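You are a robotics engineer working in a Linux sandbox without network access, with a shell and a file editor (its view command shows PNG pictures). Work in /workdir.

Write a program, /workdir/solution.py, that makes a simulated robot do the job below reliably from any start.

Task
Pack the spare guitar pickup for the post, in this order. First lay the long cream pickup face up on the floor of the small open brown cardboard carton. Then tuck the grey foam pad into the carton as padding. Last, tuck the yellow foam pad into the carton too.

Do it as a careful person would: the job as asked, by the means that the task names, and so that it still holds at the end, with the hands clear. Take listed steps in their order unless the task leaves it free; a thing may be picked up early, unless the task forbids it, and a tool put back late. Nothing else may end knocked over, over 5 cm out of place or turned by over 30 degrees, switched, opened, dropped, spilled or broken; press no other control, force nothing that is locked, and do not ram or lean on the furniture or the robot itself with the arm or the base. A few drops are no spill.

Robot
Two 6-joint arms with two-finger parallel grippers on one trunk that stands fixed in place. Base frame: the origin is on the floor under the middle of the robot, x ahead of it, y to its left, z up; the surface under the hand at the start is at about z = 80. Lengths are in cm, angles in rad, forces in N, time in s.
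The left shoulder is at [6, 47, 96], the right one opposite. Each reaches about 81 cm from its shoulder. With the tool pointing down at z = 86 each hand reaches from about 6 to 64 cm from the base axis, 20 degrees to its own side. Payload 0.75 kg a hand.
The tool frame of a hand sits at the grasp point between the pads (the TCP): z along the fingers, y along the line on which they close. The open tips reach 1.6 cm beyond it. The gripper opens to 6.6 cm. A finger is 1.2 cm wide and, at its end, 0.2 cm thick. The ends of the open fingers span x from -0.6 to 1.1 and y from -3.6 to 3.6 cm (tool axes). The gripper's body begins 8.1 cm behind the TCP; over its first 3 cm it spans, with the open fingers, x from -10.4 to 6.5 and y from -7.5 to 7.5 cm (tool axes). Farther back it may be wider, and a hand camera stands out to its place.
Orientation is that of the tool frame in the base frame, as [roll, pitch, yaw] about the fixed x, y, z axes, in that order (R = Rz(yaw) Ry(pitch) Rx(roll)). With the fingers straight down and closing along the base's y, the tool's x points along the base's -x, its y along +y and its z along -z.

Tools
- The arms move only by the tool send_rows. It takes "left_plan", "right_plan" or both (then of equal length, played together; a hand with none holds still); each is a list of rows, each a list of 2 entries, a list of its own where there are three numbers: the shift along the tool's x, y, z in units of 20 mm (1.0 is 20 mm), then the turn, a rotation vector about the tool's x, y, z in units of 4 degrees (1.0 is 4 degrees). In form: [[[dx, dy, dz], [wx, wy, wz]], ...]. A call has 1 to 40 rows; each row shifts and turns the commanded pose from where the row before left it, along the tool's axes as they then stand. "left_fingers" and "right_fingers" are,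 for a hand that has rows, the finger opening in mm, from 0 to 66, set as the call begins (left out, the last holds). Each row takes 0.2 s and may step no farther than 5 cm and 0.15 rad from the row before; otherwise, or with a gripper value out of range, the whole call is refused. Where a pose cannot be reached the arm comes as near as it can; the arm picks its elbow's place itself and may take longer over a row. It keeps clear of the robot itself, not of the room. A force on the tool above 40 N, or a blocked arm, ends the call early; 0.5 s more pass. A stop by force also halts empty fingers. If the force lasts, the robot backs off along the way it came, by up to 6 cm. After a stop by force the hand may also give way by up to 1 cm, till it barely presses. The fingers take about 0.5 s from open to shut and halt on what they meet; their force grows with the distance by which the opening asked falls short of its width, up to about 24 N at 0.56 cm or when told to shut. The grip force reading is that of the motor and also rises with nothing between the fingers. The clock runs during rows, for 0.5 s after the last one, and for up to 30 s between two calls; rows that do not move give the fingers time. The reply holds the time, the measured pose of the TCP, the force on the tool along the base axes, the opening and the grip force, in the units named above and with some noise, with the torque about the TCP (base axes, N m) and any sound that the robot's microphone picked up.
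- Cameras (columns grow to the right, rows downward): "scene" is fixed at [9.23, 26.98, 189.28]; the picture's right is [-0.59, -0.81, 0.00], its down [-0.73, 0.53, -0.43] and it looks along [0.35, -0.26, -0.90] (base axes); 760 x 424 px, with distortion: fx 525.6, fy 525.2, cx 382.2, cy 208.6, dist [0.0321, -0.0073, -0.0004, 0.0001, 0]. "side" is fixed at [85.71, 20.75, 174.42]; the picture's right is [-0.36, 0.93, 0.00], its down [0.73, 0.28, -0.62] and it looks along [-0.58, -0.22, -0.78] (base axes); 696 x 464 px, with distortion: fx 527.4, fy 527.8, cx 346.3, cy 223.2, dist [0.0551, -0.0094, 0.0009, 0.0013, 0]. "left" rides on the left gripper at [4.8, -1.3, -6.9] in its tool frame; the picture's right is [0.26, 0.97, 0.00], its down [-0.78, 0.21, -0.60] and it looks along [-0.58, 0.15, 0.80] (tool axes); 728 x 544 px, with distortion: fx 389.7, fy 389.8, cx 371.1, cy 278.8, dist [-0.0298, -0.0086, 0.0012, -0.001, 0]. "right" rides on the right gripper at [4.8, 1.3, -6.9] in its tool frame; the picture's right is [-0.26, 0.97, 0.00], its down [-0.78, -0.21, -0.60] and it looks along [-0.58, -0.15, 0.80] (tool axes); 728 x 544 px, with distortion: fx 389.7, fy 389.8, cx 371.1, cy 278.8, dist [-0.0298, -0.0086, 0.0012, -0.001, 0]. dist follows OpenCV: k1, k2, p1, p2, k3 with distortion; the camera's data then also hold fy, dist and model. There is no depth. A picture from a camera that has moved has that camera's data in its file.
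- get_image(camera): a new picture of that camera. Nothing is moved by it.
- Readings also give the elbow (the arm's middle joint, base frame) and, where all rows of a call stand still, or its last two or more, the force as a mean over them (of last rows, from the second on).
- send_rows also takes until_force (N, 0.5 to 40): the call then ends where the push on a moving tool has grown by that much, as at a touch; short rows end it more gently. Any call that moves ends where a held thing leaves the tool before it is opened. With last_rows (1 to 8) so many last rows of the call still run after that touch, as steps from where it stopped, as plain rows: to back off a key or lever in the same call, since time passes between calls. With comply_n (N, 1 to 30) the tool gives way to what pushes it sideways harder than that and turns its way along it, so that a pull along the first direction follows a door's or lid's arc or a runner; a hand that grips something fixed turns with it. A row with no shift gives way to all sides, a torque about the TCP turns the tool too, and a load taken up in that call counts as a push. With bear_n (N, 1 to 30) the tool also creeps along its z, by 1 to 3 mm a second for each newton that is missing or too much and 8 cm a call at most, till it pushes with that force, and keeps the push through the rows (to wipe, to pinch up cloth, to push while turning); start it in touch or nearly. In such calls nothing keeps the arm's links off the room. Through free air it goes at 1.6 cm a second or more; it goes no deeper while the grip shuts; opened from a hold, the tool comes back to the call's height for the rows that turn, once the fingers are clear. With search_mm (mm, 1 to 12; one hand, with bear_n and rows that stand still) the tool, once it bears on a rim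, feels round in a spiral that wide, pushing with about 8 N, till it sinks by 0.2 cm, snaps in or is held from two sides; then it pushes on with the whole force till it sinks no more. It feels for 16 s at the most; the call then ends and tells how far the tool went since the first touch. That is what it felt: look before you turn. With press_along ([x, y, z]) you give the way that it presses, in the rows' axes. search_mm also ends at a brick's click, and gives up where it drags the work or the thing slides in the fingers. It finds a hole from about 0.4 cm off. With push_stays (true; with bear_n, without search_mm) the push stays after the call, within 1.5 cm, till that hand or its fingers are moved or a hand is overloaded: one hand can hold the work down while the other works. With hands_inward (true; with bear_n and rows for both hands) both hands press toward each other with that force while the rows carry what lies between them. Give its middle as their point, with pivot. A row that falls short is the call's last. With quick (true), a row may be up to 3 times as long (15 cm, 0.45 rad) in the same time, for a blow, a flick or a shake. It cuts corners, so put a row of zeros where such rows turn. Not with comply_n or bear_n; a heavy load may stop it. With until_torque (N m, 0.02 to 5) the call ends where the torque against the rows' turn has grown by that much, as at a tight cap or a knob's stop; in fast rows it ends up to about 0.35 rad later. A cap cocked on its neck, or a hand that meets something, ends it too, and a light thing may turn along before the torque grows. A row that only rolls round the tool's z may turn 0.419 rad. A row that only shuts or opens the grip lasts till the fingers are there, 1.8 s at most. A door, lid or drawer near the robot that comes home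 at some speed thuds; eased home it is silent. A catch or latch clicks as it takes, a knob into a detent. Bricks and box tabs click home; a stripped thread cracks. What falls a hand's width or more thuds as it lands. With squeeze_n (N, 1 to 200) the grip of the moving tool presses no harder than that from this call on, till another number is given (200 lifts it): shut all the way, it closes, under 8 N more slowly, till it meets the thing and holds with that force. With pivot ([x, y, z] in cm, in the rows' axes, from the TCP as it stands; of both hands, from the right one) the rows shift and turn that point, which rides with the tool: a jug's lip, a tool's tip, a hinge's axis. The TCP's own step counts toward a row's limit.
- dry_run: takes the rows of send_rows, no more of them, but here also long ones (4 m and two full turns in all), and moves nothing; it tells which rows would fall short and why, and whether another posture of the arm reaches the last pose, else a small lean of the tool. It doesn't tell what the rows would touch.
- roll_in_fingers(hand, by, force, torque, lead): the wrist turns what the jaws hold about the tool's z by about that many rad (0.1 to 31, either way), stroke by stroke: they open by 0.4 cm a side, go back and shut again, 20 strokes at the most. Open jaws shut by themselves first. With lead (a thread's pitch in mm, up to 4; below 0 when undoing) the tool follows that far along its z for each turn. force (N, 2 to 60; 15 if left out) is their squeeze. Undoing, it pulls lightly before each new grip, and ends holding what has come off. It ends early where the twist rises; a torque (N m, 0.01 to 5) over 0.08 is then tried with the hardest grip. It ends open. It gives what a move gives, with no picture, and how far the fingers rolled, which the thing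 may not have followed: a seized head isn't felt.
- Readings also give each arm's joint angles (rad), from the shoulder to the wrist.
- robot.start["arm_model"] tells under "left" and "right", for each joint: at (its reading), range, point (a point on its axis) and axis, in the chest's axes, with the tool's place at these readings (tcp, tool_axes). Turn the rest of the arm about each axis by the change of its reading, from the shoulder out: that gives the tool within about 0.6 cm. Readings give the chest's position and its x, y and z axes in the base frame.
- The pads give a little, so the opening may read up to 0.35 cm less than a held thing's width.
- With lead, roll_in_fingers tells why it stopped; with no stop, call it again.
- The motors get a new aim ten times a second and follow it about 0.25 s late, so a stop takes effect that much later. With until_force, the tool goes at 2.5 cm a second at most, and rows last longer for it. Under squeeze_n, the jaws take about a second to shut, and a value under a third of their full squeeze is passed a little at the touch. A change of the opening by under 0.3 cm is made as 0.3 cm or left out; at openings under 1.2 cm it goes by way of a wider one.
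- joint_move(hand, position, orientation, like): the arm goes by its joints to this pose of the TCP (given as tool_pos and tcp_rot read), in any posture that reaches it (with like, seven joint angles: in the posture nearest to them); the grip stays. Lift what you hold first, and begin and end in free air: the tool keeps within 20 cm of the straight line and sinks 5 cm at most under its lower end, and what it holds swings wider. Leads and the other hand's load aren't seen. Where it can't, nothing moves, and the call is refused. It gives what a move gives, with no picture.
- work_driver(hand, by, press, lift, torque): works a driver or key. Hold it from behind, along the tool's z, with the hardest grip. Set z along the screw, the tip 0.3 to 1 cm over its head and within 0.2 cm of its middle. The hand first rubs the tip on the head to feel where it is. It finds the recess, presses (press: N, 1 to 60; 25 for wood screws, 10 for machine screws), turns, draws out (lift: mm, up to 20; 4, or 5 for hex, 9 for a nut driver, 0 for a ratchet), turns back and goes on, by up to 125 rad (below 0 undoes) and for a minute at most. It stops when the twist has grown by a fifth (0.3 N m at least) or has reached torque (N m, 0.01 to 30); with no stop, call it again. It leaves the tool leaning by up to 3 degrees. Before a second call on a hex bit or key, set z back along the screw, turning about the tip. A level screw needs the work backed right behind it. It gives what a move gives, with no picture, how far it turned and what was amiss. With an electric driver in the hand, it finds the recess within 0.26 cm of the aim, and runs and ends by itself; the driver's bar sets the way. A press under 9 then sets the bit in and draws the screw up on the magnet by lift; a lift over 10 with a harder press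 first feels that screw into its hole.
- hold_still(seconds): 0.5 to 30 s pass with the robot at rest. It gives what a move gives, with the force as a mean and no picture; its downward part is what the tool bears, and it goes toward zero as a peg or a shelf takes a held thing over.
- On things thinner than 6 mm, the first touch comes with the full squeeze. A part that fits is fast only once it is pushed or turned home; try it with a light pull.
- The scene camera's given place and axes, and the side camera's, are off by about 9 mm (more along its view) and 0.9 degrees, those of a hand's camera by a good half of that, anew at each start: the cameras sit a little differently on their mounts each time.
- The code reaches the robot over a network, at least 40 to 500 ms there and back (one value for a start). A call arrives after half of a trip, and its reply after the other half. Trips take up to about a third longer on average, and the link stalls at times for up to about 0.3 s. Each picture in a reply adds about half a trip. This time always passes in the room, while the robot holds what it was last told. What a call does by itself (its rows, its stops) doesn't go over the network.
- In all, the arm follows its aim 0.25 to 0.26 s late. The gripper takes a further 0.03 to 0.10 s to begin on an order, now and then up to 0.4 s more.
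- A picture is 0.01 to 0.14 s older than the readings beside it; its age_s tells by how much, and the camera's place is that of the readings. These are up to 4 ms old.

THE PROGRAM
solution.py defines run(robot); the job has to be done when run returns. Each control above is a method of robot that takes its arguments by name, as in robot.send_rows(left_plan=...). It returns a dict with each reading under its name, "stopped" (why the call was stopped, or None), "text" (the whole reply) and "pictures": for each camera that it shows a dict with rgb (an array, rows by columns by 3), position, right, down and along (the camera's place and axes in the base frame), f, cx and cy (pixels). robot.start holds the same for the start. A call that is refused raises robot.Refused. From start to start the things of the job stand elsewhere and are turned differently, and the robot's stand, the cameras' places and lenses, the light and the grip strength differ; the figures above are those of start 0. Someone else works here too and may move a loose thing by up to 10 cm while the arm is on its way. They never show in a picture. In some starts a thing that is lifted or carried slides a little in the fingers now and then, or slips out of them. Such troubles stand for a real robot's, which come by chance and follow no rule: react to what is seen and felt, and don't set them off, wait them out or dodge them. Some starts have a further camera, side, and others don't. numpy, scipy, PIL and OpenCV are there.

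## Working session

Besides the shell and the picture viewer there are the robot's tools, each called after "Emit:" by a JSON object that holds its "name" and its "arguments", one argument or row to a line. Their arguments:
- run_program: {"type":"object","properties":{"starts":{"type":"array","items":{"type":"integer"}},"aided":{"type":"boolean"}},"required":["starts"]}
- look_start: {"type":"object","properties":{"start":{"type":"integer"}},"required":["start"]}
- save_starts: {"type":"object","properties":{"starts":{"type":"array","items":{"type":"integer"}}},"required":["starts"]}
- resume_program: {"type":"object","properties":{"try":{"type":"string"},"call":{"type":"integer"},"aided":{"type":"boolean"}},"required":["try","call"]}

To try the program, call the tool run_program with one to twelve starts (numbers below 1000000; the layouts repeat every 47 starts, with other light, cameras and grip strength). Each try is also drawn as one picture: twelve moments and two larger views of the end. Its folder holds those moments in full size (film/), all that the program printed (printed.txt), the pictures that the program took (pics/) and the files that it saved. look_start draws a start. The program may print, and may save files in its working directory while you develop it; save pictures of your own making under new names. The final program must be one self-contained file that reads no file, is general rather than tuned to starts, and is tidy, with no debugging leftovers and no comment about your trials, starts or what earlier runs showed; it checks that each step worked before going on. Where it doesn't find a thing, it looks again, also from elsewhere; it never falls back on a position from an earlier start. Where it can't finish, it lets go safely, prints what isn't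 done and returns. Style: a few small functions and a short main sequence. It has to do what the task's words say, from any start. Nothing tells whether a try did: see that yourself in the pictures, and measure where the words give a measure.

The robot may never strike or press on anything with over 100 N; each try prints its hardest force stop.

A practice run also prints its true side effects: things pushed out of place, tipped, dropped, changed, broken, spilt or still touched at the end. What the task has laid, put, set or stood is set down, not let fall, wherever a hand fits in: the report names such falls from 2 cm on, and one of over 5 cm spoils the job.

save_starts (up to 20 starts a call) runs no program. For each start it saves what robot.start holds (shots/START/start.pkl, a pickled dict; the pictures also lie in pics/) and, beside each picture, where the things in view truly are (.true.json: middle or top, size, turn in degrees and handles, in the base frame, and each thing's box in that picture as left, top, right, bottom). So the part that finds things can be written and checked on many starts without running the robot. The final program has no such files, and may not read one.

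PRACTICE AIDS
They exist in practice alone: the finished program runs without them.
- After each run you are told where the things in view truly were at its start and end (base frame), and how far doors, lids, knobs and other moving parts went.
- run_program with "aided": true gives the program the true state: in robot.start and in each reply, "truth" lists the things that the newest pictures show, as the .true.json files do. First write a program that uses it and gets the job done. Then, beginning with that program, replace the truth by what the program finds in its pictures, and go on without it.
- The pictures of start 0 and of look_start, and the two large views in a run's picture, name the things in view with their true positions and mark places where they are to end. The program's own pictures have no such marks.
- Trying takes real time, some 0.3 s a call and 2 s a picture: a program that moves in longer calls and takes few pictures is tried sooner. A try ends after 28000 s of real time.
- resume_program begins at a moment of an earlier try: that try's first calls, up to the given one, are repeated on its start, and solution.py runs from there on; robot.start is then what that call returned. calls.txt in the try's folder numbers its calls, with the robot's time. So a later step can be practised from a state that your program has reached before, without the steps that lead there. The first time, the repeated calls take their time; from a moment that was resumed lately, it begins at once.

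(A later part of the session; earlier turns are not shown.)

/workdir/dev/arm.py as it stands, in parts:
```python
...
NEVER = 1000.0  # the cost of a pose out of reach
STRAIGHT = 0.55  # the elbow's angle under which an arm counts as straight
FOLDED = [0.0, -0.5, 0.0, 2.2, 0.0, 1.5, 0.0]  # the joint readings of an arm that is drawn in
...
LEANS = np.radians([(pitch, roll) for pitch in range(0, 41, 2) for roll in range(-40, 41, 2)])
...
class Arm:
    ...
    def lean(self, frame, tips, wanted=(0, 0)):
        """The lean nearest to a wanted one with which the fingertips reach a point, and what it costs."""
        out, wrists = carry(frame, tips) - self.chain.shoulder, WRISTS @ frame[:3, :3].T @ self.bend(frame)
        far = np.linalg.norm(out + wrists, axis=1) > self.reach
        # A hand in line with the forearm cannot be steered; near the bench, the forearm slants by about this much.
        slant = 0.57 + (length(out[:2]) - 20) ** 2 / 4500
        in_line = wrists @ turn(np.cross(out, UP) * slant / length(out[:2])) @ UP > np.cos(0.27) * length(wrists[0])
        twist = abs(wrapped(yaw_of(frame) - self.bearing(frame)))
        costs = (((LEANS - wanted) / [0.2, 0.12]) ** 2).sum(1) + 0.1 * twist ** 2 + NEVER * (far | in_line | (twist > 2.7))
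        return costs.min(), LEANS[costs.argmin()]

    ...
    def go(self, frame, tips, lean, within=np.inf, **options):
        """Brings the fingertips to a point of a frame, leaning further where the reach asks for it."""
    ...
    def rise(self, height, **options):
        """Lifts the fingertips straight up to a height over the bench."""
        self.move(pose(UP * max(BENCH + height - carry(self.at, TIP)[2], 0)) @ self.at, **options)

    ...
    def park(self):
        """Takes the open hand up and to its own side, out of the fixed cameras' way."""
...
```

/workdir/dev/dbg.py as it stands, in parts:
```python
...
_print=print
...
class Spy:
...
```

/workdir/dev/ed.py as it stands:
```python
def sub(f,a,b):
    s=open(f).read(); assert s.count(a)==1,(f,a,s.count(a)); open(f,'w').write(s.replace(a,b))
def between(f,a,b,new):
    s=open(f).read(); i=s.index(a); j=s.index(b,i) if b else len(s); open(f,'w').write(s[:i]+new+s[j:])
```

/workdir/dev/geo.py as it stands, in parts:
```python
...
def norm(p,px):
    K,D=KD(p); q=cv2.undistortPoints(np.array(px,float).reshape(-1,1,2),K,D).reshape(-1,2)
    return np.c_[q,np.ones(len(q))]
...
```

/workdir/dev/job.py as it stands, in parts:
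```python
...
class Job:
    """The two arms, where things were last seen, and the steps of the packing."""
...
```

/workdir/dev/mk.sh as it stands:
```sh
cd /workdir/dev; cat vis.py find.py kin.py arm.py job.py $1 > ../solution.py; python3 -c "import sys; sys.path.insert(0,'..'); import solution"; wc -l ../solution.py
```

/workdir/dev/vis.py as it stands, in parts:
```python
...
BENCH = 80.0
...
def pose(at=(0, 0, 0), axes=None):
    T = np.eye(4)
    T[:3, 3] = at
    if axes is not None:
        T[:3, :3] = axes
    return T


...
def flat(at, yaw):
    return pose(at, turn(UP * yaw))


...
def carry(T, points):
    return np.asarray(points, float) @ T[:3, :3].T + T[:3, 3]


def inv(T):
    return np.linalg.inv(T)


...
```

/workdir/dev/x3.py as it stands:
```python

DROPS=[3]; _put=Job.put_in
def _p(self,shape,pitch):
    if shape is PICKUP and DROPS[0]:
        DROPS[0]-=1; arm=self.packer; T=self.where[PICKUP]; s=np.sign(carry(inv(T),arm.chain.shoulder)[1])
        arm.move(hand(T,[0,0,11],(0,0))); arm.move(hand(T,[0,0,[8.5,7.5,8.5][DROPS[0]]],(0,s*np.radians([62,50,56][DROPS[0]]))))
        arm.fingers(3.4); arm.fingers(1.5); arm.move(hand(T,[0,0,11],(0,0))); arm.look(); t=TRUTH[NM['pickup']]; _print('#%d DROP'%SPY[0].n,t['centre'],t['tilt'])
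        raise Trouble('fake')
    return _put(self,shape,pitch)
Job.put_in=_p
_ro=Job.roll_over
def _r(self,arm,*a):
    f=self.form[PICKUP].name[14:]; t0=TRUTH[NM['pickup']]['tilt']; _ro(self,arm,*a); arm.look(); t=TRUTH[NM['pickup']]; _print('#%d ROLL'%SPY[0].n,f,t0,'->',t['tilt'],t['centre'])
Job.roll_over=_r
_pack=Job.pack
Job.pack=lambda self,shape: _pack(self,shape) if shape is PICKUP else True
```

Emit:
{"name": "resume_program", "arguments": {
  "try": "046_start38",
  "call": 120
}}

```text
start 38: the program ran to its end; ended at 187 s after 0 calls; force stops 0; side effects: spare pickup tipped; picture: runs/047_start38/film.png
truly, at the start (base frame, cm): cream spare pickup middle [34.5, 0.4, 80.7], turned -85.0 degrees; screw box top [33.5, 20.4, 80.4], turned -23.0 degrees; grey foam cleaning pad middle [39.5, 40.0, 81.4]; open screw carton middle [33.5, 20.4, 81.8], turned -23.0 degrees; yellow foam wax applicator middle [46.2, 8.9, 81.4]; rubber stamp middle [55.0, -46.0, 83.9], turned -90.0 degrees; ink pad lid middle [53.5, -56.5, 81.4], turned to -0.0 degrees (shut 0.0, open 115.0); black ink pad middle [53.7, -56.5, 80.6], turned -90.0 degrees; nine volt battery middle [31.5, 29.9, 80.8], turned -90.0 degrees; maple finish sample middle [62.0, -28.0, 80.6], turned -86.0 degrees; mahogany offcut middle [63.0, -69.0, 82.2], turned -90.0 degrees; open wax tin middle [71.0, -45.0, 81.0], turned -105.0 degrees; sanding block middle [71.0, -56.0, 81.5], turned 0.0 degrees; first tuning peg middle [59.8, 38.5, 83.3], turned to 0.0 degrees (shut 0.0, open 360.0); second tuning peg middle [59.8, 35.1, 83.3], turned to 0.0 degrees (shut 0.0, open 360.0); first string post middle [62.9, 38.5, 85.7], turned to 0.0 degrees (shut 0.0, open 360.0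)
truly, at the end (base frame, cm): cream spare pickup middle [35.8, -3.6, 81.0], turned -140.0 degrees; screw box top [33.5, 20.4, 80.4], turned -23.0 degrees; grey foam cleaning pad middle [39.5, 40.0, 81.4]; open screw carton middle [33.5, 20.4, 81.8], turned -23.0 degrees; yellow foam wax applicator middle [46.2, 8.9, 81.4]; nine volt battery middle [31.5, 29.9, 80.8], turned -90.0 degrees; red test probe middle [64.5, 10.0, 80.6], turned -90.0 degrees; white index card middle [58.0, -14.0, 80.0], turned -90.0 degrees; black test probe middle [64.5, 18.0, 80.6], turned -90.0 degrees; third tuning peg middle [59.8, 31.7, 83.3], turned to 0.0 degrees (shut 0.0, open 360.0); second tuning peg middle [59.8, 35.1, 83.3], turned to 0.0 degrees (shut 0.0, open 360.0); first tuning peg middle [59.8, 38.5, 83.3], turned to 0.0 degrees (shut 0.0, open 360.0); sixth tuning peg middle [70.2, 31.7, 83.3], turned to -0.0 degrees (shut 0.0, open 360.0)
truly, parts that move: ink pad lid turns from 0 (shut) to 115 (open) degrees: -0 at the start, -0 to -0 on the way, -0 at the end; first tuning peg turns from 0 (shut) to 360 (open) degrees: 0 at the start, 0 to 0 on the way, 0 at the end; second tuning peg turns from 0 (shut) to 360 (open) degrees: 0 at the start, 0 to 0 on the way, 0 at the end; first string post turns from 0 (shut) to 360 (open) degrees: 0 at the start, 0 to 0 on the way, 0 at the end; third tuning peg turns from 0 (shut) to 360 (open) degrees: 0 at the start, 0 to 0 on the way, 0 at the end; sixth tuning peg turns from 0 (shut) to 360 (open) degrees: -0 at the start, -0 to -0 on the way, -0 at the end; fifth tuning peg turns from 0 (shut) to 360 (open) degrees: -0 at the start, -0 to -0 on the way, -0 at the end; control plate tone knob turns from 0 (shut) to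 300 (open) degrees: 0 at the start, 0 to 0 on the way, 0 at the end
clock: 186.5
left_tool_pos: [23.95, 49.53, 101.84]
left_tcp_rot: [-3.075, 0.098, 2.705]
left_ft_force: [2.1, 0.1, -0.2]
left_ft_torque: [0.07, -0.08, 0.01]
left_opening: 6.61
left_gripper_force: 0.0
left_joint angles: [-0.265, -0.62, 0.0, 2.264, 0.115, 1.468, -0.716]
left_elbow: [-6.1, 43.7, 123.91]
right_tool_pos: [33.93, 7.47, 86.99]
right_tcp_rot: [3.074, 0.182, -1.978]
right_ft_force: [-12.4, -24.4, -1.1]
right_ft_torque: [-0.34, 0.28, 0.06]
right_opening: 1.17
right_gripper_force: 0.1
right_joint angles: [1.07, 0.948, 0.0, 0.693, 0.087, 1.33, -0.115]
right_elbow: [19.4, -22.59, 108.71]
right joints allow a turn about the tool's z of: [3.142, -2.793]
chest position: [-0.01, -0.0, 96.01]
chest axes: [[1.0, 0.0, 0.0], [0.0, 1.0, 0.0], [0.0, 0.0, 1.0]]
```

```bash
cd /workdir/dev; sed -n 148,158p ../runs/035_start85/log.txt | cut -c1-700; grep -rh "out of reach" ../runs/*/printed.txt | cut -c1-700 | sort | uniq -c | sort -rn | head -5
cat > x12.py <<'EOF'

def run(robot):
    sp=Spy(robot); job=Job(sp); arm=job.arms[1]
    for a in job.arms: a.park()
    for place in ((29.5,7),(31,-3.5),(27,0),(33,7)):
        T=flat([*place,BENCH+0.0],np.radians(86))
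        try:
            arm.go(T,[0,0,9],(0,0)); arm.go(T,[0,0.5,6],(0,0.7))
            for dz in (3,6,9):
                s=inv(arm.command)@pose([0,0,-dz])@arm.command
                r=sp.dry_run(right_plan=[[(s[:3,3]/2).tolist(),[0,0,0]]]); _print(place,dz,r['text'][:330])
            arm.go(T,[0,0.5,2.2],(0,0.7),opening=1.5); _print(sp.last['right_elbow'])
            arm.rise(9)
        except Trouble as t: _print(place,t,sp.last['text'][-700:])
EOF
sh mk.sh "dbg.py x12.py"
```

```text
left_ft_torque: [0.32, 0.19, -0.07]
left_opening: 6.6
left_gripper_force: 0.1
left_joint angles: [0.92, 0.452, 0.0, 1.361, 0.072, 1.312, -0.202]
left_elbow: [17.2, 32.29, 120.39]
left hand out of reach, approached as far as the arm can: row 11 (row 11: the arm would meet the other 
#56 t71    l to [33.61  2.84 91.98] err [ 0.23  5.56 -0.29] rot 19.1 tilt 0 F [ 13. -17.   1.] o 6.6 0.1
#56 t71 >> Trying again: the left arm stopped: stopped in row 11 (left hand): the force on the tool passed its limit at 40 N (the readings are from after the stop) (hand on the other arm); the commanded pose is now the measured one
#56 t71 == recover
#57 t72    l to [33.84  8.4  91.69] err [-0.01  0.02  0.02] rot 0.1 tilt 2 F [ 12. -16.   0.] o 6.6 0.0
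#57 t72 == survey pickup
      1 roll 200 [29.94, 46.89, 103.32] [-3.138, 0.028, 0.084] [0.005, -0.372, 0.0, 2.037, 0.0, 1.504, -3.054] None ['left hand out of reach, approached as far as the arm can: row 23 (row 23: joint 6 at its end (1 is at the shoulder); short by 0.2 cm and 0.14 rad)']
      1 out [59.6, 47.09, 103.32] [3.14, -0.015, 3.14] [-0.002, 0.836, 0.0, 0.339, -0.002, 1.984, -0.003] None ['left hand out of reach, approached as far as the arm can: row 15 (row 15: the arm is stretched; short by 0.4 cm and 0.0 rad)']
      1     clock: 2.2 | right_tool_pos: [29.19, -1.14, 106.35] | right_tcp_rot: [-3.1, -0.023, -3.12] | right_ft_force: [3.2, 5.0, 2.4] | right_ft_torque: [-0.15, -0.01, 0.03] | right_opening: 6.6 | right_gripper_force: 0.1 | right_joint angles: [1.103, 0.909, 0.0, 0.075, 0.002, 2.204, 1.082] | right_elbow: [18.29, -22.61, 109.7] | right hand out of reach, approached as far as the arm can: row 1 (row 1: joint 3, 5 at its end (1 is at the shoulder); short by 2.9 cm and 0.017 rad) | right joints allow a turn about the tool's z of: [1.92, -4.014] | chest position: [-0.01, 0.01, 96.0] | chest axes: [[1.0, 0.0, 0.0], [0.0, 1.0, 0.0], [0.0, 0.0, 1.0]] | stops so far: 1, the hardest at 40 N
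1210 ../solution.py
```

Emit:
{"name": "run_program", "arguments": {
  "starts": [16],
  "aided": true
}}

```text
start 16: the program ran to its end; ended at 44 s after 30 calls; force stops 0; side effects: none; picture: runs/048_start16/film.png
truly, at the start (base frame, cm): cream spare pickup middle [40.3, -18.1, 80.7], turned -14.0 degrees; screw box top [54.8, -1.7, 80.4], turned 103.0 degrees; grey foam cleaning pad middle [43.8, -10.0, 81.4]; open screw carton middle [54.8, -1.7, 81.8], turned 103.0 degrees; yellow foam wax applicator middle [34.4, -26.5, 81.4]; nine volt battery middle [36.5, -4.3, 80.8], turned -90.0 degrees; third tuning peg middle [64.8, 26.7, 83.3], turned to 0.0 degrees (shut 0.0, open 360.0); red test probe middle [69.5, 5.0, 80.6], turned -90.0 degrees; third string post middle [67.9, 26.7, 85.7], turned to 0.0 degrees (shut 0.0, open 360.0); black test probe middle [69.5, 13.0, 80.6], turned -90.0 degrees; second tuning peg middle [64.8, 30.1, 83.3], turned to 0.0 degrees (shut 0.0, open 360.0); second string post middle [67.9, 30.1, 85.7], turned to 0.0 degrees (shut 0.0, open 360.0); first tuning peg middle [64.8, 33.5, 83.3], turned to 0.0 degrees (shut 0.0, open 360.0)
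truly, at the end (base frame, cm): cream spare pickup middle [40.3, -18.1, 80.7], turned -14.0 degrees; screw box top [54.8, -1.7, 80.4], turned 103.0 degrees; grey foam cleaning pad middle [43.8, -10.0, 81.4]; open screw carton middle [54.8, -1.7, 81.8], turned 103.0 degrees; yellow foam wax applicator middle [34.4, -26.5, 81.4]; nine volt battery middle [36.5, -4.3, 80.8], turned -90.0 degrees; third tuning peg middle [64.8, 26.7, 83.3], turned to 0.0 degrees (shut 0.0, open 360.0); red test probe middle [69.5, 5.0, 80.6], turned -90.0 degrees; black test probe middle [69.5, 13.0, 80.6], turned -90.0 degrees; second tuning peg middle [64.8, 30.1, 83.3], turned to 0.0 degrees (shut 0.0, open 360.0); third string post middle [67.9, 26.7, 85.7], turned to 0.0 degrees (shut 0.0, open 360.0); white index card middle [63.0, -19.0, 80.0], turned -90.0 degrees; first tuning peg middle [64.8, 33.5, 83.3], turned to 0.0 degrees (shut 0.0, open 360.0); second string post middle [67.9, 30.1, 85.7], turned to 0.0 degrees (shut 0.0, open 360.0); first string post middle [67.9, 33.5, 85.7], turned to 0.0 degrees (shut 0.0, open 360.0)
truly, parts that move: third tuning peg turns from 0 (shut) to 360 (open) degrees: 0 at the start, 0 to 0 on the way, 0 at the end; third string post turns from 0 (shut) to 360 (open) degrees: 0 at the start, 0 to 0 on the way, 0 at the end; second tuning peg turns from 0 (shut) to 360 (open) degrees: 0 at the start, 0 to 0 on the way, 0 at the end; second string post turns from 0 (shut) to 360 (open) degrees: 0 at the start, 0 to 0 on the way, 0 at the end; first tuning peg turns from 0 (shut) to 360 (open) degrees: 0 at the start, 0 to 0 on the way, 0 at the end; ink pad lid turns from 0 (shut) to 115 (open) degrees: -0 at the start, -0 to -0 on the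 way, -0 at the end; sixth string post turns from 0 (shut) to 360 (open) degrees: -0 at the start, -0 to -0 on the way, -0 at the end; first string post turns from 0 (shut) to 360 (open) degrees: 0 at the start, 0 to 0 on the way, 0 at the end
(29.5, 7) 3 every row is in reach
(29.5, 7) 6 right hand would fall short: row 1 (row 1: the arm would meet the robot's body; short by 1.1 cm and 0.0 rad; no clear posture reaches the last pose from here; it does with the tool turned by [0.157, 0.175, 0.122] rad about the base axes)
(29.5, 7) 9 right hand would fall short: row 1 (row 1: the arm would meet the robot's body; short by 4.1 cm and 0.0 rad; no clear posture reaches the last pose from here; it does with the tool turned by [0.314, 0.349, 0.244] rad about the base axes)
[10.6, -19.52, 108.49]
(31, -3.5) 3 every row is in reach
(31, -3.5) 6 every row is in reach
(31, -3.5) 9 right hand would fall short: row 1 (row 1: the arm would meet the robot's body; short by 2.7 cm and 0.0 rad; no clear posture reaches the last pose from here; it does with the tool turned by [-0.122, 0.192, -0.122] rad about the base axes)
[11.1, -25.38, 117.08]
(27, 0) 3 every row is in reach
(27, 0) 6 right hand would fall short: row 1 (row 1: the arm would meet the robot's body; short by 1.6 cm and 0.0 rad; no clear posture reaches the last pose from here; it does with the tool turned by [0.017, 0.262, 0.0] rad about the base axes)
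(27, 0) 9 right hand would fall short: row 1 (row 1: the arm would meet the robot's body; short by 4.6 cm and 0.0 rad; no clear posture reaches the last pose from here; it does with the tool turned by [0.035, 0.524, 0.0] rad about the base axes)
[9.21, -23.42, 115.19]
(33, 7) 3 every row is in reach
(33, 7) 6 every row is in reach
(33, 7) 9 every row is in reach
[12.32, -19.49, 107.79]
```

```bash
cd /workdir/dev; python3 - <<'EOF'
from ed import *
sub('arm.py','''        far = np.linalg.norm(out + wrists, axis=1) > self.reach
''','''        far = np.linalg.norm(out + wrists, axis=1) > self.reach
        cramped = np.linalg.norm((carry(frame, tips) + wrists)[:, :2], axis=1) < TRUNK
''')
sub('arm.py','''        costs = (((LEANS - wanted) / [0.2, 0.12]) ** 2).sum(1) + 0.1 * twist ** 2 + NEVER * (far | in_line | (twist > 2.7))
''','''        barred = far | cramped | in_line | (twist > 2.7)
        costs = (((LEANS - wanted) / [0.2, 0.12]) ** 2).sum(1) + 0.1 * twist ** 2 + NEVER * barred
''')
sub('arm.py','''STRAIGHT = 0.55''','''TRUNK = 20.0  # how far a wrist keeps from the robot's middle
STRAIGHT = 0.55''')
EOF
sh mk.sh "dbg.py x3.py"
```

```text
1215 ../solution.py
```

Emit:
{"name": "run_program", "arguments": {
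  "starts": [38,85,7,29,33,21],
  "aided": true
}}

```text
start 38: the program ran to its end; ended at 241 s after 172 calls; force stops 0; side effects: none; picture: runs/049_start38/film.png
truly, at the start (base frame, cm): cream spare pickup middle [34.5, 0.4, 80.7], turned -85.0 degrees; screw box top [33.5, 20.4, 80.4], turned -23.0 degrees; grey foam cleaning pad middle [39.5, 40.0, 81.4]; open screw carton middle [33.5, 20.4, 81.8], turned -23.0 degrees; yellow foam wax applicator middle [46.2, 8.9, 81.4]; rubber stamp middle [55.0, -46.0, 83.9], turned -90.0 degrees; ink pad lid middle [53.5, -56.5, 81.4], turned to -0.0 degrees (shut 0.0, open 115.0); black ink pad middle [53.7, -56.5, 80.6], turned -90.0 degrees; nine volt battery middle [31.5, 29.9, 80.8], turned -90.0 degrees; maple finish sample middle [62.0, -28.0, 80.6], turned -86.0 degrees; mahogany offcut middle [63.0, -69.0, 82.2], turned -90.0 degrees; open wax tin middle [71.0, -45.0, 81.0], turned -105.0 degrees; sanding block middle [71.0, -56.0, 81.5], turned 0.0 degrees; first tuning peg middle [59.8, 38.5, 83.3], turned to 0.0 degrees (shut 0.0, open 360.0); second tuning peg middle [59.8, 35.1, 83.3], turned to 0.0 degrees (shut 0.0, open 360.0); first string post middle [62.9, 38.5, 85.7], turned to 0.0 degrees (shut 0.0, open 360.0)
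truly, at the end (base frame, cm): cream spare pickup middle [33.2, 22.7, 81.1], turned -24.0 degrees; screw box top [33.4, 20.2, 80.4], turned -23.0 degrees; grey foam cleaning pad middle [39.5, 40.0, 81.4]; open screw carton middle [33.4, 20.2, 81.8], turned -23.0 degrees; yellow foam wax applicator middle [46.2, 8.9, 81.4]; nine volt battery middle [31.5, 29.9, 80.8], turned -90.0 degrees; rubber stamp middle [55.0, -46.0, 83.9], turned -90.0 degrees; ink pad lid middle [53.5, -56.5, 81.4], turned to -0.0 degrees (shut 0.0, open 115.0); black ink pad middle [53.7, -56.5, 80.6], turned -90.0 degrees; first tuning peg middle [59.8, 38.5, 83.3], turned to 0.0 degrees (shut 0.0, open 360.0); second tuning peg middle [59.8, 35.1, 83.3], turned to 0.0 degrees (shut 0.0, open 360.0); third tuning peg middle [59.8, 31.7, 83.3], turned to 0.0 degrees (shut 0.0, open 360.0)
truly, parts that move: ink pad lid turns from 0 (shut) to 115 (open) degrees: -0 at the start, -0 to -0 on the way, -0 at the end; first tuning peg turns from 0 (shut) to 360 (open) degrees: 0 at the start, 0 to 0 on the way, 0 at the end; second tuning peg turns from 0 (shut) to 360 (open) degrees: 0 at the start, 0 to 0 on the way, 0 at the end; first string post turns from 0 (shut) to 360 (open) degrees: 0 at the start, 0 to 0 on the way, 0 at the end; third tuning peg turns from 0 (shut) to 360 (open) degrees: 0 at the start, 0 to 0 on the way, 0 at the end; second string post turns from 0 (shut) to 360 (open) degrees: 0 at the start, 0 to 0 on the way, 0 at the end; third string post turns from 0 (shut) to 360 (open) degrees: 0 at the start, 0 to 0 on the way, 0 at the end; fourth string post turns from 0 (shut) to 360 (open) degrees: -0 at the start, -0 to -0 on the way, -0 at the end
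#26 DROP [30.1, -1.6, 81.0] 97
#26 Trying again: fake
#59 ROLL side 97 -> 0 [40.7, -1.3, 80.7]
#80 DROP [38.8, -1.2, 80.7] 0
#80 Trying again: fake
#105 DROP [36.5, -9.5, 80.7] 0
#105 Trying again: fake
end t241 left TRUTH carton [33.4 20.2] -23 z81.8 | pick [-1.16  2.22] z81.1 yaw-1 top81.9 0

start 85: the program ran to its end; ended at 404 s after 257 calls; force stops 0; side effects: none; picture: runs/049_start85/film.png
truly, at the start (base frame, cm): cream spare pickup middle [34.5, 0.4, 80.7], turned -85.0 degrees; screw box top [33.5, 20.4, 80.4], turned -23.0 degrees; grey foam cleaning pad middle [39.5, 40.0, 81.4]; open screw carton middle [33.5, 20.4, 81.8], turned -23.0 degrees; yellow foam wax applicator middle [46.2, 8.9, 81.4]; nine volt battery middle [31.5, 29.9, 80.8], turned -90.0 degrees; third tuning peg middle [59.8, 31.7, 83.3], turned to 0.0 degrees (shut 0.0, open 360.0); white index card middle [58.0, -14.0, 80.0], turned -90.0 degrees; second tuning peg middle [59.9, 35.1, 83.3], turned to 0.0 degrees (shut 0.0, open 360.0); first tuning peg middle [59.9, 38.5, 83.3], turned to 0.0 degrees (shut 0.0, open 360.0); third string post middle [62.9, 31.7, 85.7], turned to 0.0 degrees (shut 0.0, open 360.0); second string post middle [62.9, 35.1, 85.7], turned to 0.0 degrees (shut 0.0, open 360.0); first string post middle [62.9, 38.5, 85.7], turned to 0.0 degrees (shut 0.0, open 360.0)
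truly, at the end (base frame, cm): cream spare pickup middle [33.3, 22.5, 81.1], turned -24.0 degrees; screw box top [33.3, 20.0, 80.4], turned -24.0 degrees; grey foam cleaning pad middle [39.5, 40.0, 81.4]; open screw carton middle [33.3, 20.0, 81.8], turned -24.0 degrees; yellow foam wax applicator middle [46.2, 8.9, 81.4]; nine volt battery middle [31.5, 29.9, 80.8], turned -90.0 degrees; ink pad lid middle [53.5, -56.5, 81.4], turned to -0.0 degrees (shut 0.0, open 115.0); rubber stamp middle [55.0, -46.0, 83.9], turned -90.0 degrees; black ink pad middle [53.7, -56.5, 80.6], turned -90.0 degrees; first tuning peg middle [59.9, 38.5, 83.3], turned to 0.0 degrees (shut 0.0, open 360.0); second tuning peg middle [59.9, 35.1, 83.3], turned to 0.0 degrees (shut 0.0, open 360.0); first string post middle [62.9, 38.5, 85.7], turned to 0.0 degrees (shut 0.0, open 360.0); third tuning peg middle [59.8, 31.7, 83.3], turned to 0.0 degrees (shut 0.0, open 360.0); second string post middle [62.9, 35.1, 85.7], turned to 0.0 degrees (shut 0.0, open 360.0)
truly, parts that move: third tuning peg turns from 0 (shut) to 360 (open) degrees: 0 at the start, 0 to 0 on the way, 0 at the end; second tuning peg turns from 0 (shut) to 360 (open) degrees: 0 at the start, 0 to 0 on the way, 0 at the end; first tuning peg turns from 0 (shut) to 360 (open) degrees: 0 at the start, 0 to 0 on the way, 0 at the end; third string post turns from 0 (shut) to 360 (open) degrees: 0 at the start, 0 to 0 on the way, 0 at the end; second string post turns from 0 (shut) to 360 (open) degrees: 0 at the start, 0 to 0 on the way, 0 at the end; first string post turns from 0 (shut) to 360 (open) degrees: 0 at the start, 0 to 0 on the way, 0 at the end; ink pad lid turns from 0 (shut) to 115 (open) degrees: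 -0 at the start, -0 to -0 on the way, -0 at the end; sixth string post turns from 0 (shut) to 360 (open) degrees: -0 at the start, -0 to -0 on the way, -0 at the end
#29 DROP [39.8, -1.8, 80.7] 180
#29 Trying again: fake
#62 ROLL face 180 -> 97 [30.5, -1.4, 81.0]
#77 Trying again: the pickup is not where it was
#107 ROLL side 97 -> 0 [40.7, -1.1, 80.7]
#128 DROP [37.2, -1.2, 80.7] 0
#128 Trying again: fake
#151 DROP [31.8, -6.0, 80.7] 180
#151 Trying again: fake
#187 ROLL face 180 -> 96 [33.0, 0.3, 81.0]
#216 ROLL side 96 -> 0 [39.8, 0.7, 80.7]
end t404 left TRUTH carton [33.3 20. ] -24 z81.8 | pick [-1.02  2.28] z81.1 yaw0 top81.9 0

start 7: the program ran to its end; ended at 867 s after 417 calls; force stops 0; side effects: spare pickup tipped; spare pickup was dropped, not set down; picture: runs/049_start7/film.png
truly, at the start (base frame, cm): cream spare pickup middle [37.8, -1.3, 80.7], turned 101.0 degrees; screw box top [47.1, -1.0, 80.4], turned 55.0 degrees; grey foam cleaning pad middle [38.6, 30.8, 81.4]; open screw carton middle [47.1, -1.0, 81.8], turned 55.0 degrees; yellow foam wax applicator middle [42.4, -14.1, 81.4]; nine volt battery middle [35.4, 11.8, 80.8], turned -90.0 degrees; white index card middle [58.0, -14.0, 80.0], turned -90.0 degrees; maple finish sample middle [62.0, -28.0, 80.6], turned -86.0 degrees; red test probe middle [64.5, 10.0, 80.6], turned -90.0 degrees
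truly, at the end (base frame, cm): cream spare pickup middle [23.8, -1.4, 5.6], turned -76.0 degrees; screw box top [47.7, -1.4, 80.4], turned 59.0 degrees; grey foam cleaning pad middle [38.6, 30.8, 81.4]; open screw carton middle [47.7, -1.4, 81.8], turned 59.0 degrees; yellow foam wax applicator middle [42.4, -14.1, 81.4]; ink pad lid middle [53.5, -56.5, 81.4], turned to -0.0 degrees (shut 0.0, open 115.0); rubber stamp middle [55.0, -46.0, 83.9], turned -90.0 degrees; black ink pad middle [53.7, -56.5, 80.6], turned -90.0 degrees; first tuning peg middle [59.9, 38.5, 83.3], turned to 0.0 degrees (shut 0.0, open 360.0); second tuning peg middle [59.9, 35.1, 83.3], turned to 0.0 degrees (shut 0.0, open 360.0); first string post middle [62.9, 38.5, 85.7], turned to 0.0 degrees (shut 0.0, open 360.0); third tuning peg middle [59.8, 31.7, 83.3], turned to 0.0 degrees (shut 0.0, open 360.0); second string post middle [62.9, 35.1, 85.7], turned to 0.0 degrees (shut 0.0, open 360.0)
truly, parts that move: first tuning peg turns from 0 (shut) to 360 (open) degrees: 0 at the start, 0 to 0 on the way, 0 at the end; second tuning peg turns from 0 (shut) to 360 (open) degrees: 0 at the start, 0 to 0 on the way, 0 at the end; first string post turns from 0 (shut) to 360 (open) degrees: 0 at the start, 0 to 0 on the way, 0 at the end; third tuning peg turns from 0 (shut) to 360 (open) degrees: 0 at the start, 0 to 0 on the way, 0 at the end; second string post turns from 0 (shut) to 360 (open) degrees: 0 at the start, 0 to 0 on the way, 0 at the end; ink pad lid turns from 0 (shut) to 115 (open) degrees: -0 at the start, -0 to -0 on the way, -0 at the end; control plate tone knob turns from 0 (shut) to 300 (open) degrees: 0 at the start, 0 to 0 on the way, 0 at the end; third string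 post turns from 0 (shut) to 360 (open) degrees: 0 at the start, 0 to 0 on the way, 0 at the end
#24 DROP [40.8, -3.3, 81.0] 96
#24 Trying again: fake
#67 ROLL side 96 -> 0 [32.4, -1.9, 80.7]
#85 DROP [27.8, 1.5, 80.7] 180
#85 Trying again: fake
#118 ROLL face 180 -> 97 [29.9, -3.9, 81.0]
#146 ROLL side 97 -> 0 [29.4, -13.5, 80.7]
#166 DROP [17.5, -2.4, 5.4] 95
#166 Trying again: fake
#171 Trying again: the pickup is not where it was
#182 Trying again: the pickup is not where it was
#209 Trying again: the pickup is nowhere to be seen
#235 Trying again: the pickup is nowhere to be seen
#261 Trying again: the pickup is nowhere to be seen
#287 Trying again: the pickup is nowhere to be seen
#313 Trying again: the pickup is nowhere to be seen
#339 Trying again: the pickup is nowhere to be seen
#365 Trying again: the pickup is nowhere to be seen
#391 Trying again: the pickup is nowhere to be seen
#417 Trying again: the pickup is nowhere to be seen
#417 Not done, still to go into the carton: pickup, grey pad, yellow pad
end t867 right TRUTH carton [47.7 -1.4] 59 z81.8

start 29: the program ran to its end; ended at 365 s after 238 calls; force stops 0; side effects: none; picture: runs/049_start29/film.png
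truly, at the start (base frame, cm): cream spare pickup middle [26.3, -22.7, 80.7], turned 56.0 degrees; screw box top [47.0, 2.3, 80.4], turned 111.0 degrees; grey foam cleaning pad middle [32.7, 19.2, 81.4]; open screw carton middle [47.0, 2.3, 81.8], turned 111.0 degrees; yellow foam wax applicator middle [35.6, -28.7, 81.4]; nine volt battery middle [31.5, 3.6, 80.8], turned -90.0 degrees; white index card middle [58.0, -14.0, 80.0], turned -90.0 degrees; maple finish sample middle [62.0, -28.0, 80.6], turned -86.0 degrees
truly, at the end (base frame, cm): cream spare pickup middle [44.6, 2.2, 81.1], turned -69.0 degrees; screw box top [46.9, 2.3, 80.4], turned 111.0 degrees; grey foam cleaning pad middle [32.7, 19.2, 81.4]; open screw carton middle [46.9, 2.3, 81.8], turned 111.0 degrees; yellow foam wax applicator middle [35.6, -28.7, 81.4]; ink pad lid middle [53.5, -56.5, 81.4], turned to -0.0 degrees (shut 0.0, open 115.0); rubber stamp middle [55.0, -46.0, 83.9], turned -90.0 degrees; black ink pad middle [53.7, -56.5, 80.6], turned -90.0 degrees; first tuning peg middle [59.8, 38.5, 83.3], turned to 0.0 degrees (shut 0.0, open 360.0); second tuning peg middle [59.8, 35.1, 83.3], turned to 0.0 degrees (shut 0.0, open 360.0); third tuning peg middle [59.8, 31.7, 83.3], turned to 0.0 degrees (shut 0.0, open 360.0)
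truly, parts that move: first tuning peg turns from 0 (shut) to 360 (open) degrees: 0 at the start, 0 to 0 on the way, 0 at the end; second tuning peg turns from 0 (shut) to 360 (open) degrees: 0 at the start, 0 to 0 on the way, 0 at the end; first string post turns from 0 (shut) to 360 (open) degrees: 0 at the start, 0 to 0 on the way, 0 at the end; third tuning peg turns from 0 (shut) to 360 (open) degrees: 0 at the start, 0 to 0 on the way, 0 at the end; second string post turns from 0 (shut) to 360 (open) degrees: 0 at the start, 0 to 0 on the way, 0 at the end; ink pad lid turns from 0 (shut) to 115 (open) degrees: -0 at the start, -0 to -0 on the way, -0 at the end; third string post turns from 0 (shut) to 360 (open) degrees: 0 at the start, 0 to 0 on the way, 0 at the end; sixth string post turns from 0 (shut) to 360 (open) degrees: -0 at the start, -0 to -0 on the way, -0 at the end
#42 Trying again: the left arm stopped: it cannot go any further
#70 DROP [35.4, -5.6, 80.7] 0
#70 Trying again: fake
#95 DROP [40.2, -3.2, 80.7] 180
#95 Trying again: fake
#102 Trying again: the left arm cannot reach far enough
#110 Trying again: the pickup is not where it was
#131 Trying again: the pickup is not where it was
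#166 ROLL face 180 -> 96 [33.4, -6.3, 81.0]
#195 ROLL side 96 -> 0 [36.9, 8.3, 80.7]
end t365 left TRUTH carton [46.9  2.3] -69 z81.8 | pick [-0.73  2.18] z81.1 yaw0 top81.9 0

start 33: the program ran to its end; ended at 365 s after 237 calls; force stops 0; side effects: none; picture: runs/049_start33/film.png
truly, at the start (base frame, cm): cream spare pickup middle [25.8, 0.8, 80.7], turned -133.0 degrees; screw box top [41.7, 13.7, 80.4], turned -79.0 degrees; grey foam cleaning pad middle [38.7, 30.3, 81.4]; open screw carton middle [41.7, 13.7, 81.8], turned -79.0 degrees; yellow foam wax applicator middle [31.1, -9.5, 81.4]; nine volt battery middle [31.5, 20.1, 80.8], turned -90.0 degrees; first tuning peg middle [59.8, 28.5, 83.3], turned to 0.0 degrees (shut 0.0, open 360.0); first string post middle [62.9, 28.5, 85.7], turned to 0.0 degrees (shut 0.0, open 360.0); second tuning peg middle [59.8, 25.1, 83.3], turned to 0.0 degrees (shut 0.0, open 360.0); white index card middle [58.0, -24.0, 80.0], turned -90.0 degrees; red test probe middle [64.5, 0.0, 80.6], turned -90.0 degrees; second string post middle [62.9, 25.1, 85.7], turned to 0.0 degrees (shut 0.0, open 360.0); third tuning peg middle [59.8, 21.7, 83.3], turned to 0.0 degrees (shut 0.0, open 360.0); black test probe middle [64.5, 8.0, 80.6], turned -90.0 degrees; fourth string post middle [67.1, 28.5, 85.7], turned to -0.0 degrees (shut 0.0, open 360.0); fifth string post middle [67.1, 25.1, 85.7], turned to -0.0 degrees (shut 0.0, open 360.0)
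truly, at the end (base frame, cm): cream spare pickup middle [37.4, 17.3, 81.1], turned -83.0 degrees; screw box top [39.8, 16.6, 80.4], turned -83.0 degrees; grey foam cleaning pad middle [38.7, 30.3, 81.4]; open screw carton middle [39.8, 16.6, 81.8], turned -83.0 degrees; yellow foam wax applicator middle [31.7, -11.5, 81.4]; nine volt battery middle [31.5, 20.1, 80.8], turned -90.0 degrees; rubber stamp middle [55.0, -56.0, 83.9], turned -90.0 degrees; ink pad lid middle [53.5, -66.5, 81.4], turned to -0.0 degrees (shut 0.0, open 115.0); black ink pad middle [53.7, -66.5, 80.6], turned -90.0 degrees
truly, parts that move: first tuning peg turns from 0 (shut) to 360 (open) degrees: 0 at the start, 0 to 0 on the way, 0 at the end; first string post turns from 0 (shut) to 360 (open) degrees: 0 at the start, 0 to 0 on the way, 0 at the end; second tuning peg turns from 0 (shut) to 360 (open) degrees: 0 at the start, 0 to 0 on the way, 0 at the end; second string post turns from 0 (shut) to 360 (open) degrees: 0 at the start, 0 to 0 on the way, 0 at the end; third tuning peg turns from 0 (shut) to 360 (open) degrees: 0 at the start, 0 to 0 on the way, 0 at the end; fourth string post turns from 0 (shut) to 360 (open) degrees: -0 at the start, -0 to -0 on the way, -0 at the end; fifth string post turns from 0 (shut) to 360 (open) degrees: -0 at the start, -0 to -0 on the way, -0 at the end; sixth string post turns from 0 (shut) to 360 (open) degrees: -0 at the start, -0 to -0 on the way, -0 at the end
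#26 DROP [32.3, -3.0, 80.7] 0
#26 Trying again: fake
#44 Trying again: the left arm stopped: stopped in row 4 (left hand): the held thing left the tool; the commanded pose is now the measured one
#77 ROLL face 180 -> 96 [33.3, 1.9, 81.0]
#97 Trying again: the right arm stopped: stopped in row 8 (right hand): the held thing left the tool; the commanded pose is now the measured one
#144 DROP [46.0, 4.9, 80.7] 0
#144 Trying again: fake
#164 Trying again: the left arm stopped: stopped in row 3 (left hand): the held thing left the tool; the commanded pose is now the measured one
#199 ROLL side 96 -> 0 [36.1, 2.3, 80.7]
end t364 left TRUTH carton [39.8 16.6] -83 z81.8 | pick [-0.99  2.3 ] z81.1 yaw0 top81.9 0

start 21: the program ran to its end; ended at 629 s after 291 calls; force stops 0; side effects: none; picture: runs/049_start21/film.png
truly, at the start (base frame, cm): cream spare pickup middle [27.4, -20.1, 80.7], turned 95.0 degrees; screw box top [45.9, -1.1, 80.4], turned 115.0 degrees; grey foam cleaning pad middle [35.4, 3.1, 81.4]; open screw carton middle [45.9, -1.1, 81.8], turned 115.0 degrees; yellow foam wax applicator middle [42.3, -13.4, 81.4]; nine volt battery middle [25.0, 6.8, 80.8], turned -90.0 degrees; third tuning peg middle [59.8, 26.7, 83.3], turned to 0.0 degrees (shut 0.0, open 360.0)
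truly, at the end (base frame, cm): cream spare pickup middle [32.7, -17.6, 80.7], turned 47.0 degrees; screw box top [45.9, -1.1, 80.4], turned 115.0 degrees; grey foam cleaning pad middle [35.4, 3.1, 81.4]; open screw carton middle [45.9, -1.1, 81.8], turned 115.0 degrees; yellow foam wax applicator middle [42.3, -13.4, 81.4]; rubber stamp middle [55.0, -51.0, 83.9], turned -90.0 degrees; ink pad lid middle [53.5, -61.5, 81.4], turned to -0.0 degrees (shut 0.0, open 115.0); black ink pad middle [53.7, -61.5, 80.6], turned -90.0 degrees; first tuning peg middle [59.8, 33.5, 83.3], turned to 0.0 degrees (shut 0.0, open 360.0); second tuning peg middle [59.8, 30.1, 83.3], turned to 0.0 degrees (shut 0.0, open 360.0)
truly, parts that move: third tuning peg turns from 0 (shut) to 360 (open) degrees: 0 at the start, 0 to 0 on the way, 0 at the end; first tuning peg turns from 0 (shut) to 360 (open) degrees: 0 at the start, 0 to 0 on the way, 0 at the end; second tuning peg turns from 0 (shut) to 360 (open) degrees: 0 at the start, 0 to 0 on the way, 0 at the end; first string post turns from 0 (shut) to 360 (open) degrees: 0 at the start, 0 to 0 on the way, 0 at the end; ink pad lid turns from 0 (shut) to 115 (open) degrees: -0 at the start, -0 to -0 on the way, -0 at the end; third string post turns from 0 (shut) to 360 (open) degrees: 0 at the start, 0 to 0 on the way, 0 at the end; control plate tone knob turns from 0 (shut) to 300 (open) degrees: 0 at the start, 0 to 0 on the way, 0 at the end; sixth string post turns from 0 (shut) to 360 (open) degrees: -0 at the start, -0 to -0 on the way, -0 at the end
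#19 Trying again: the right arm stopped: stopped in row 7 (right hand): the held thing left the tool; the commanded pose is now the measured one
#71 DROP [33.1, -5.8, 80.7] 0
#71 Trying again: fake
#82 Trying again: no arm gets a good look at the carton
#94 Trying again: no arm gets a good look at the carton
#111 Trying again: the pickup is not between the fingers
#142 DROP [32.8, -6.7, 80.7] 0
#142 Trying again: fake
#165 DROP [30.9, -8.4, 81.0] 97
#165 Trying again: fake
#208 ROLL side 97 -> 0 [32.7, -17.6, 80.7]
#216 Trying again: the pickup is not between the fingers
#229 Trying again: no arm gets a good look at the carton
#243 Trying again: no arm gets a good look at the carton
#257 Trying again: no arm gets a good look at the carton
#267 Trying again: no arm gets a good look at the carton
#279 Trying again: no arm gets a good look at the carton
#289 Trying again: no arm gets a good look at the carton
#289 Not done, still to go into the carton: pickup, grey pad, yellow pad
end t629 right TRUTH carton [45.9 -1.1] 115 z81.8
```

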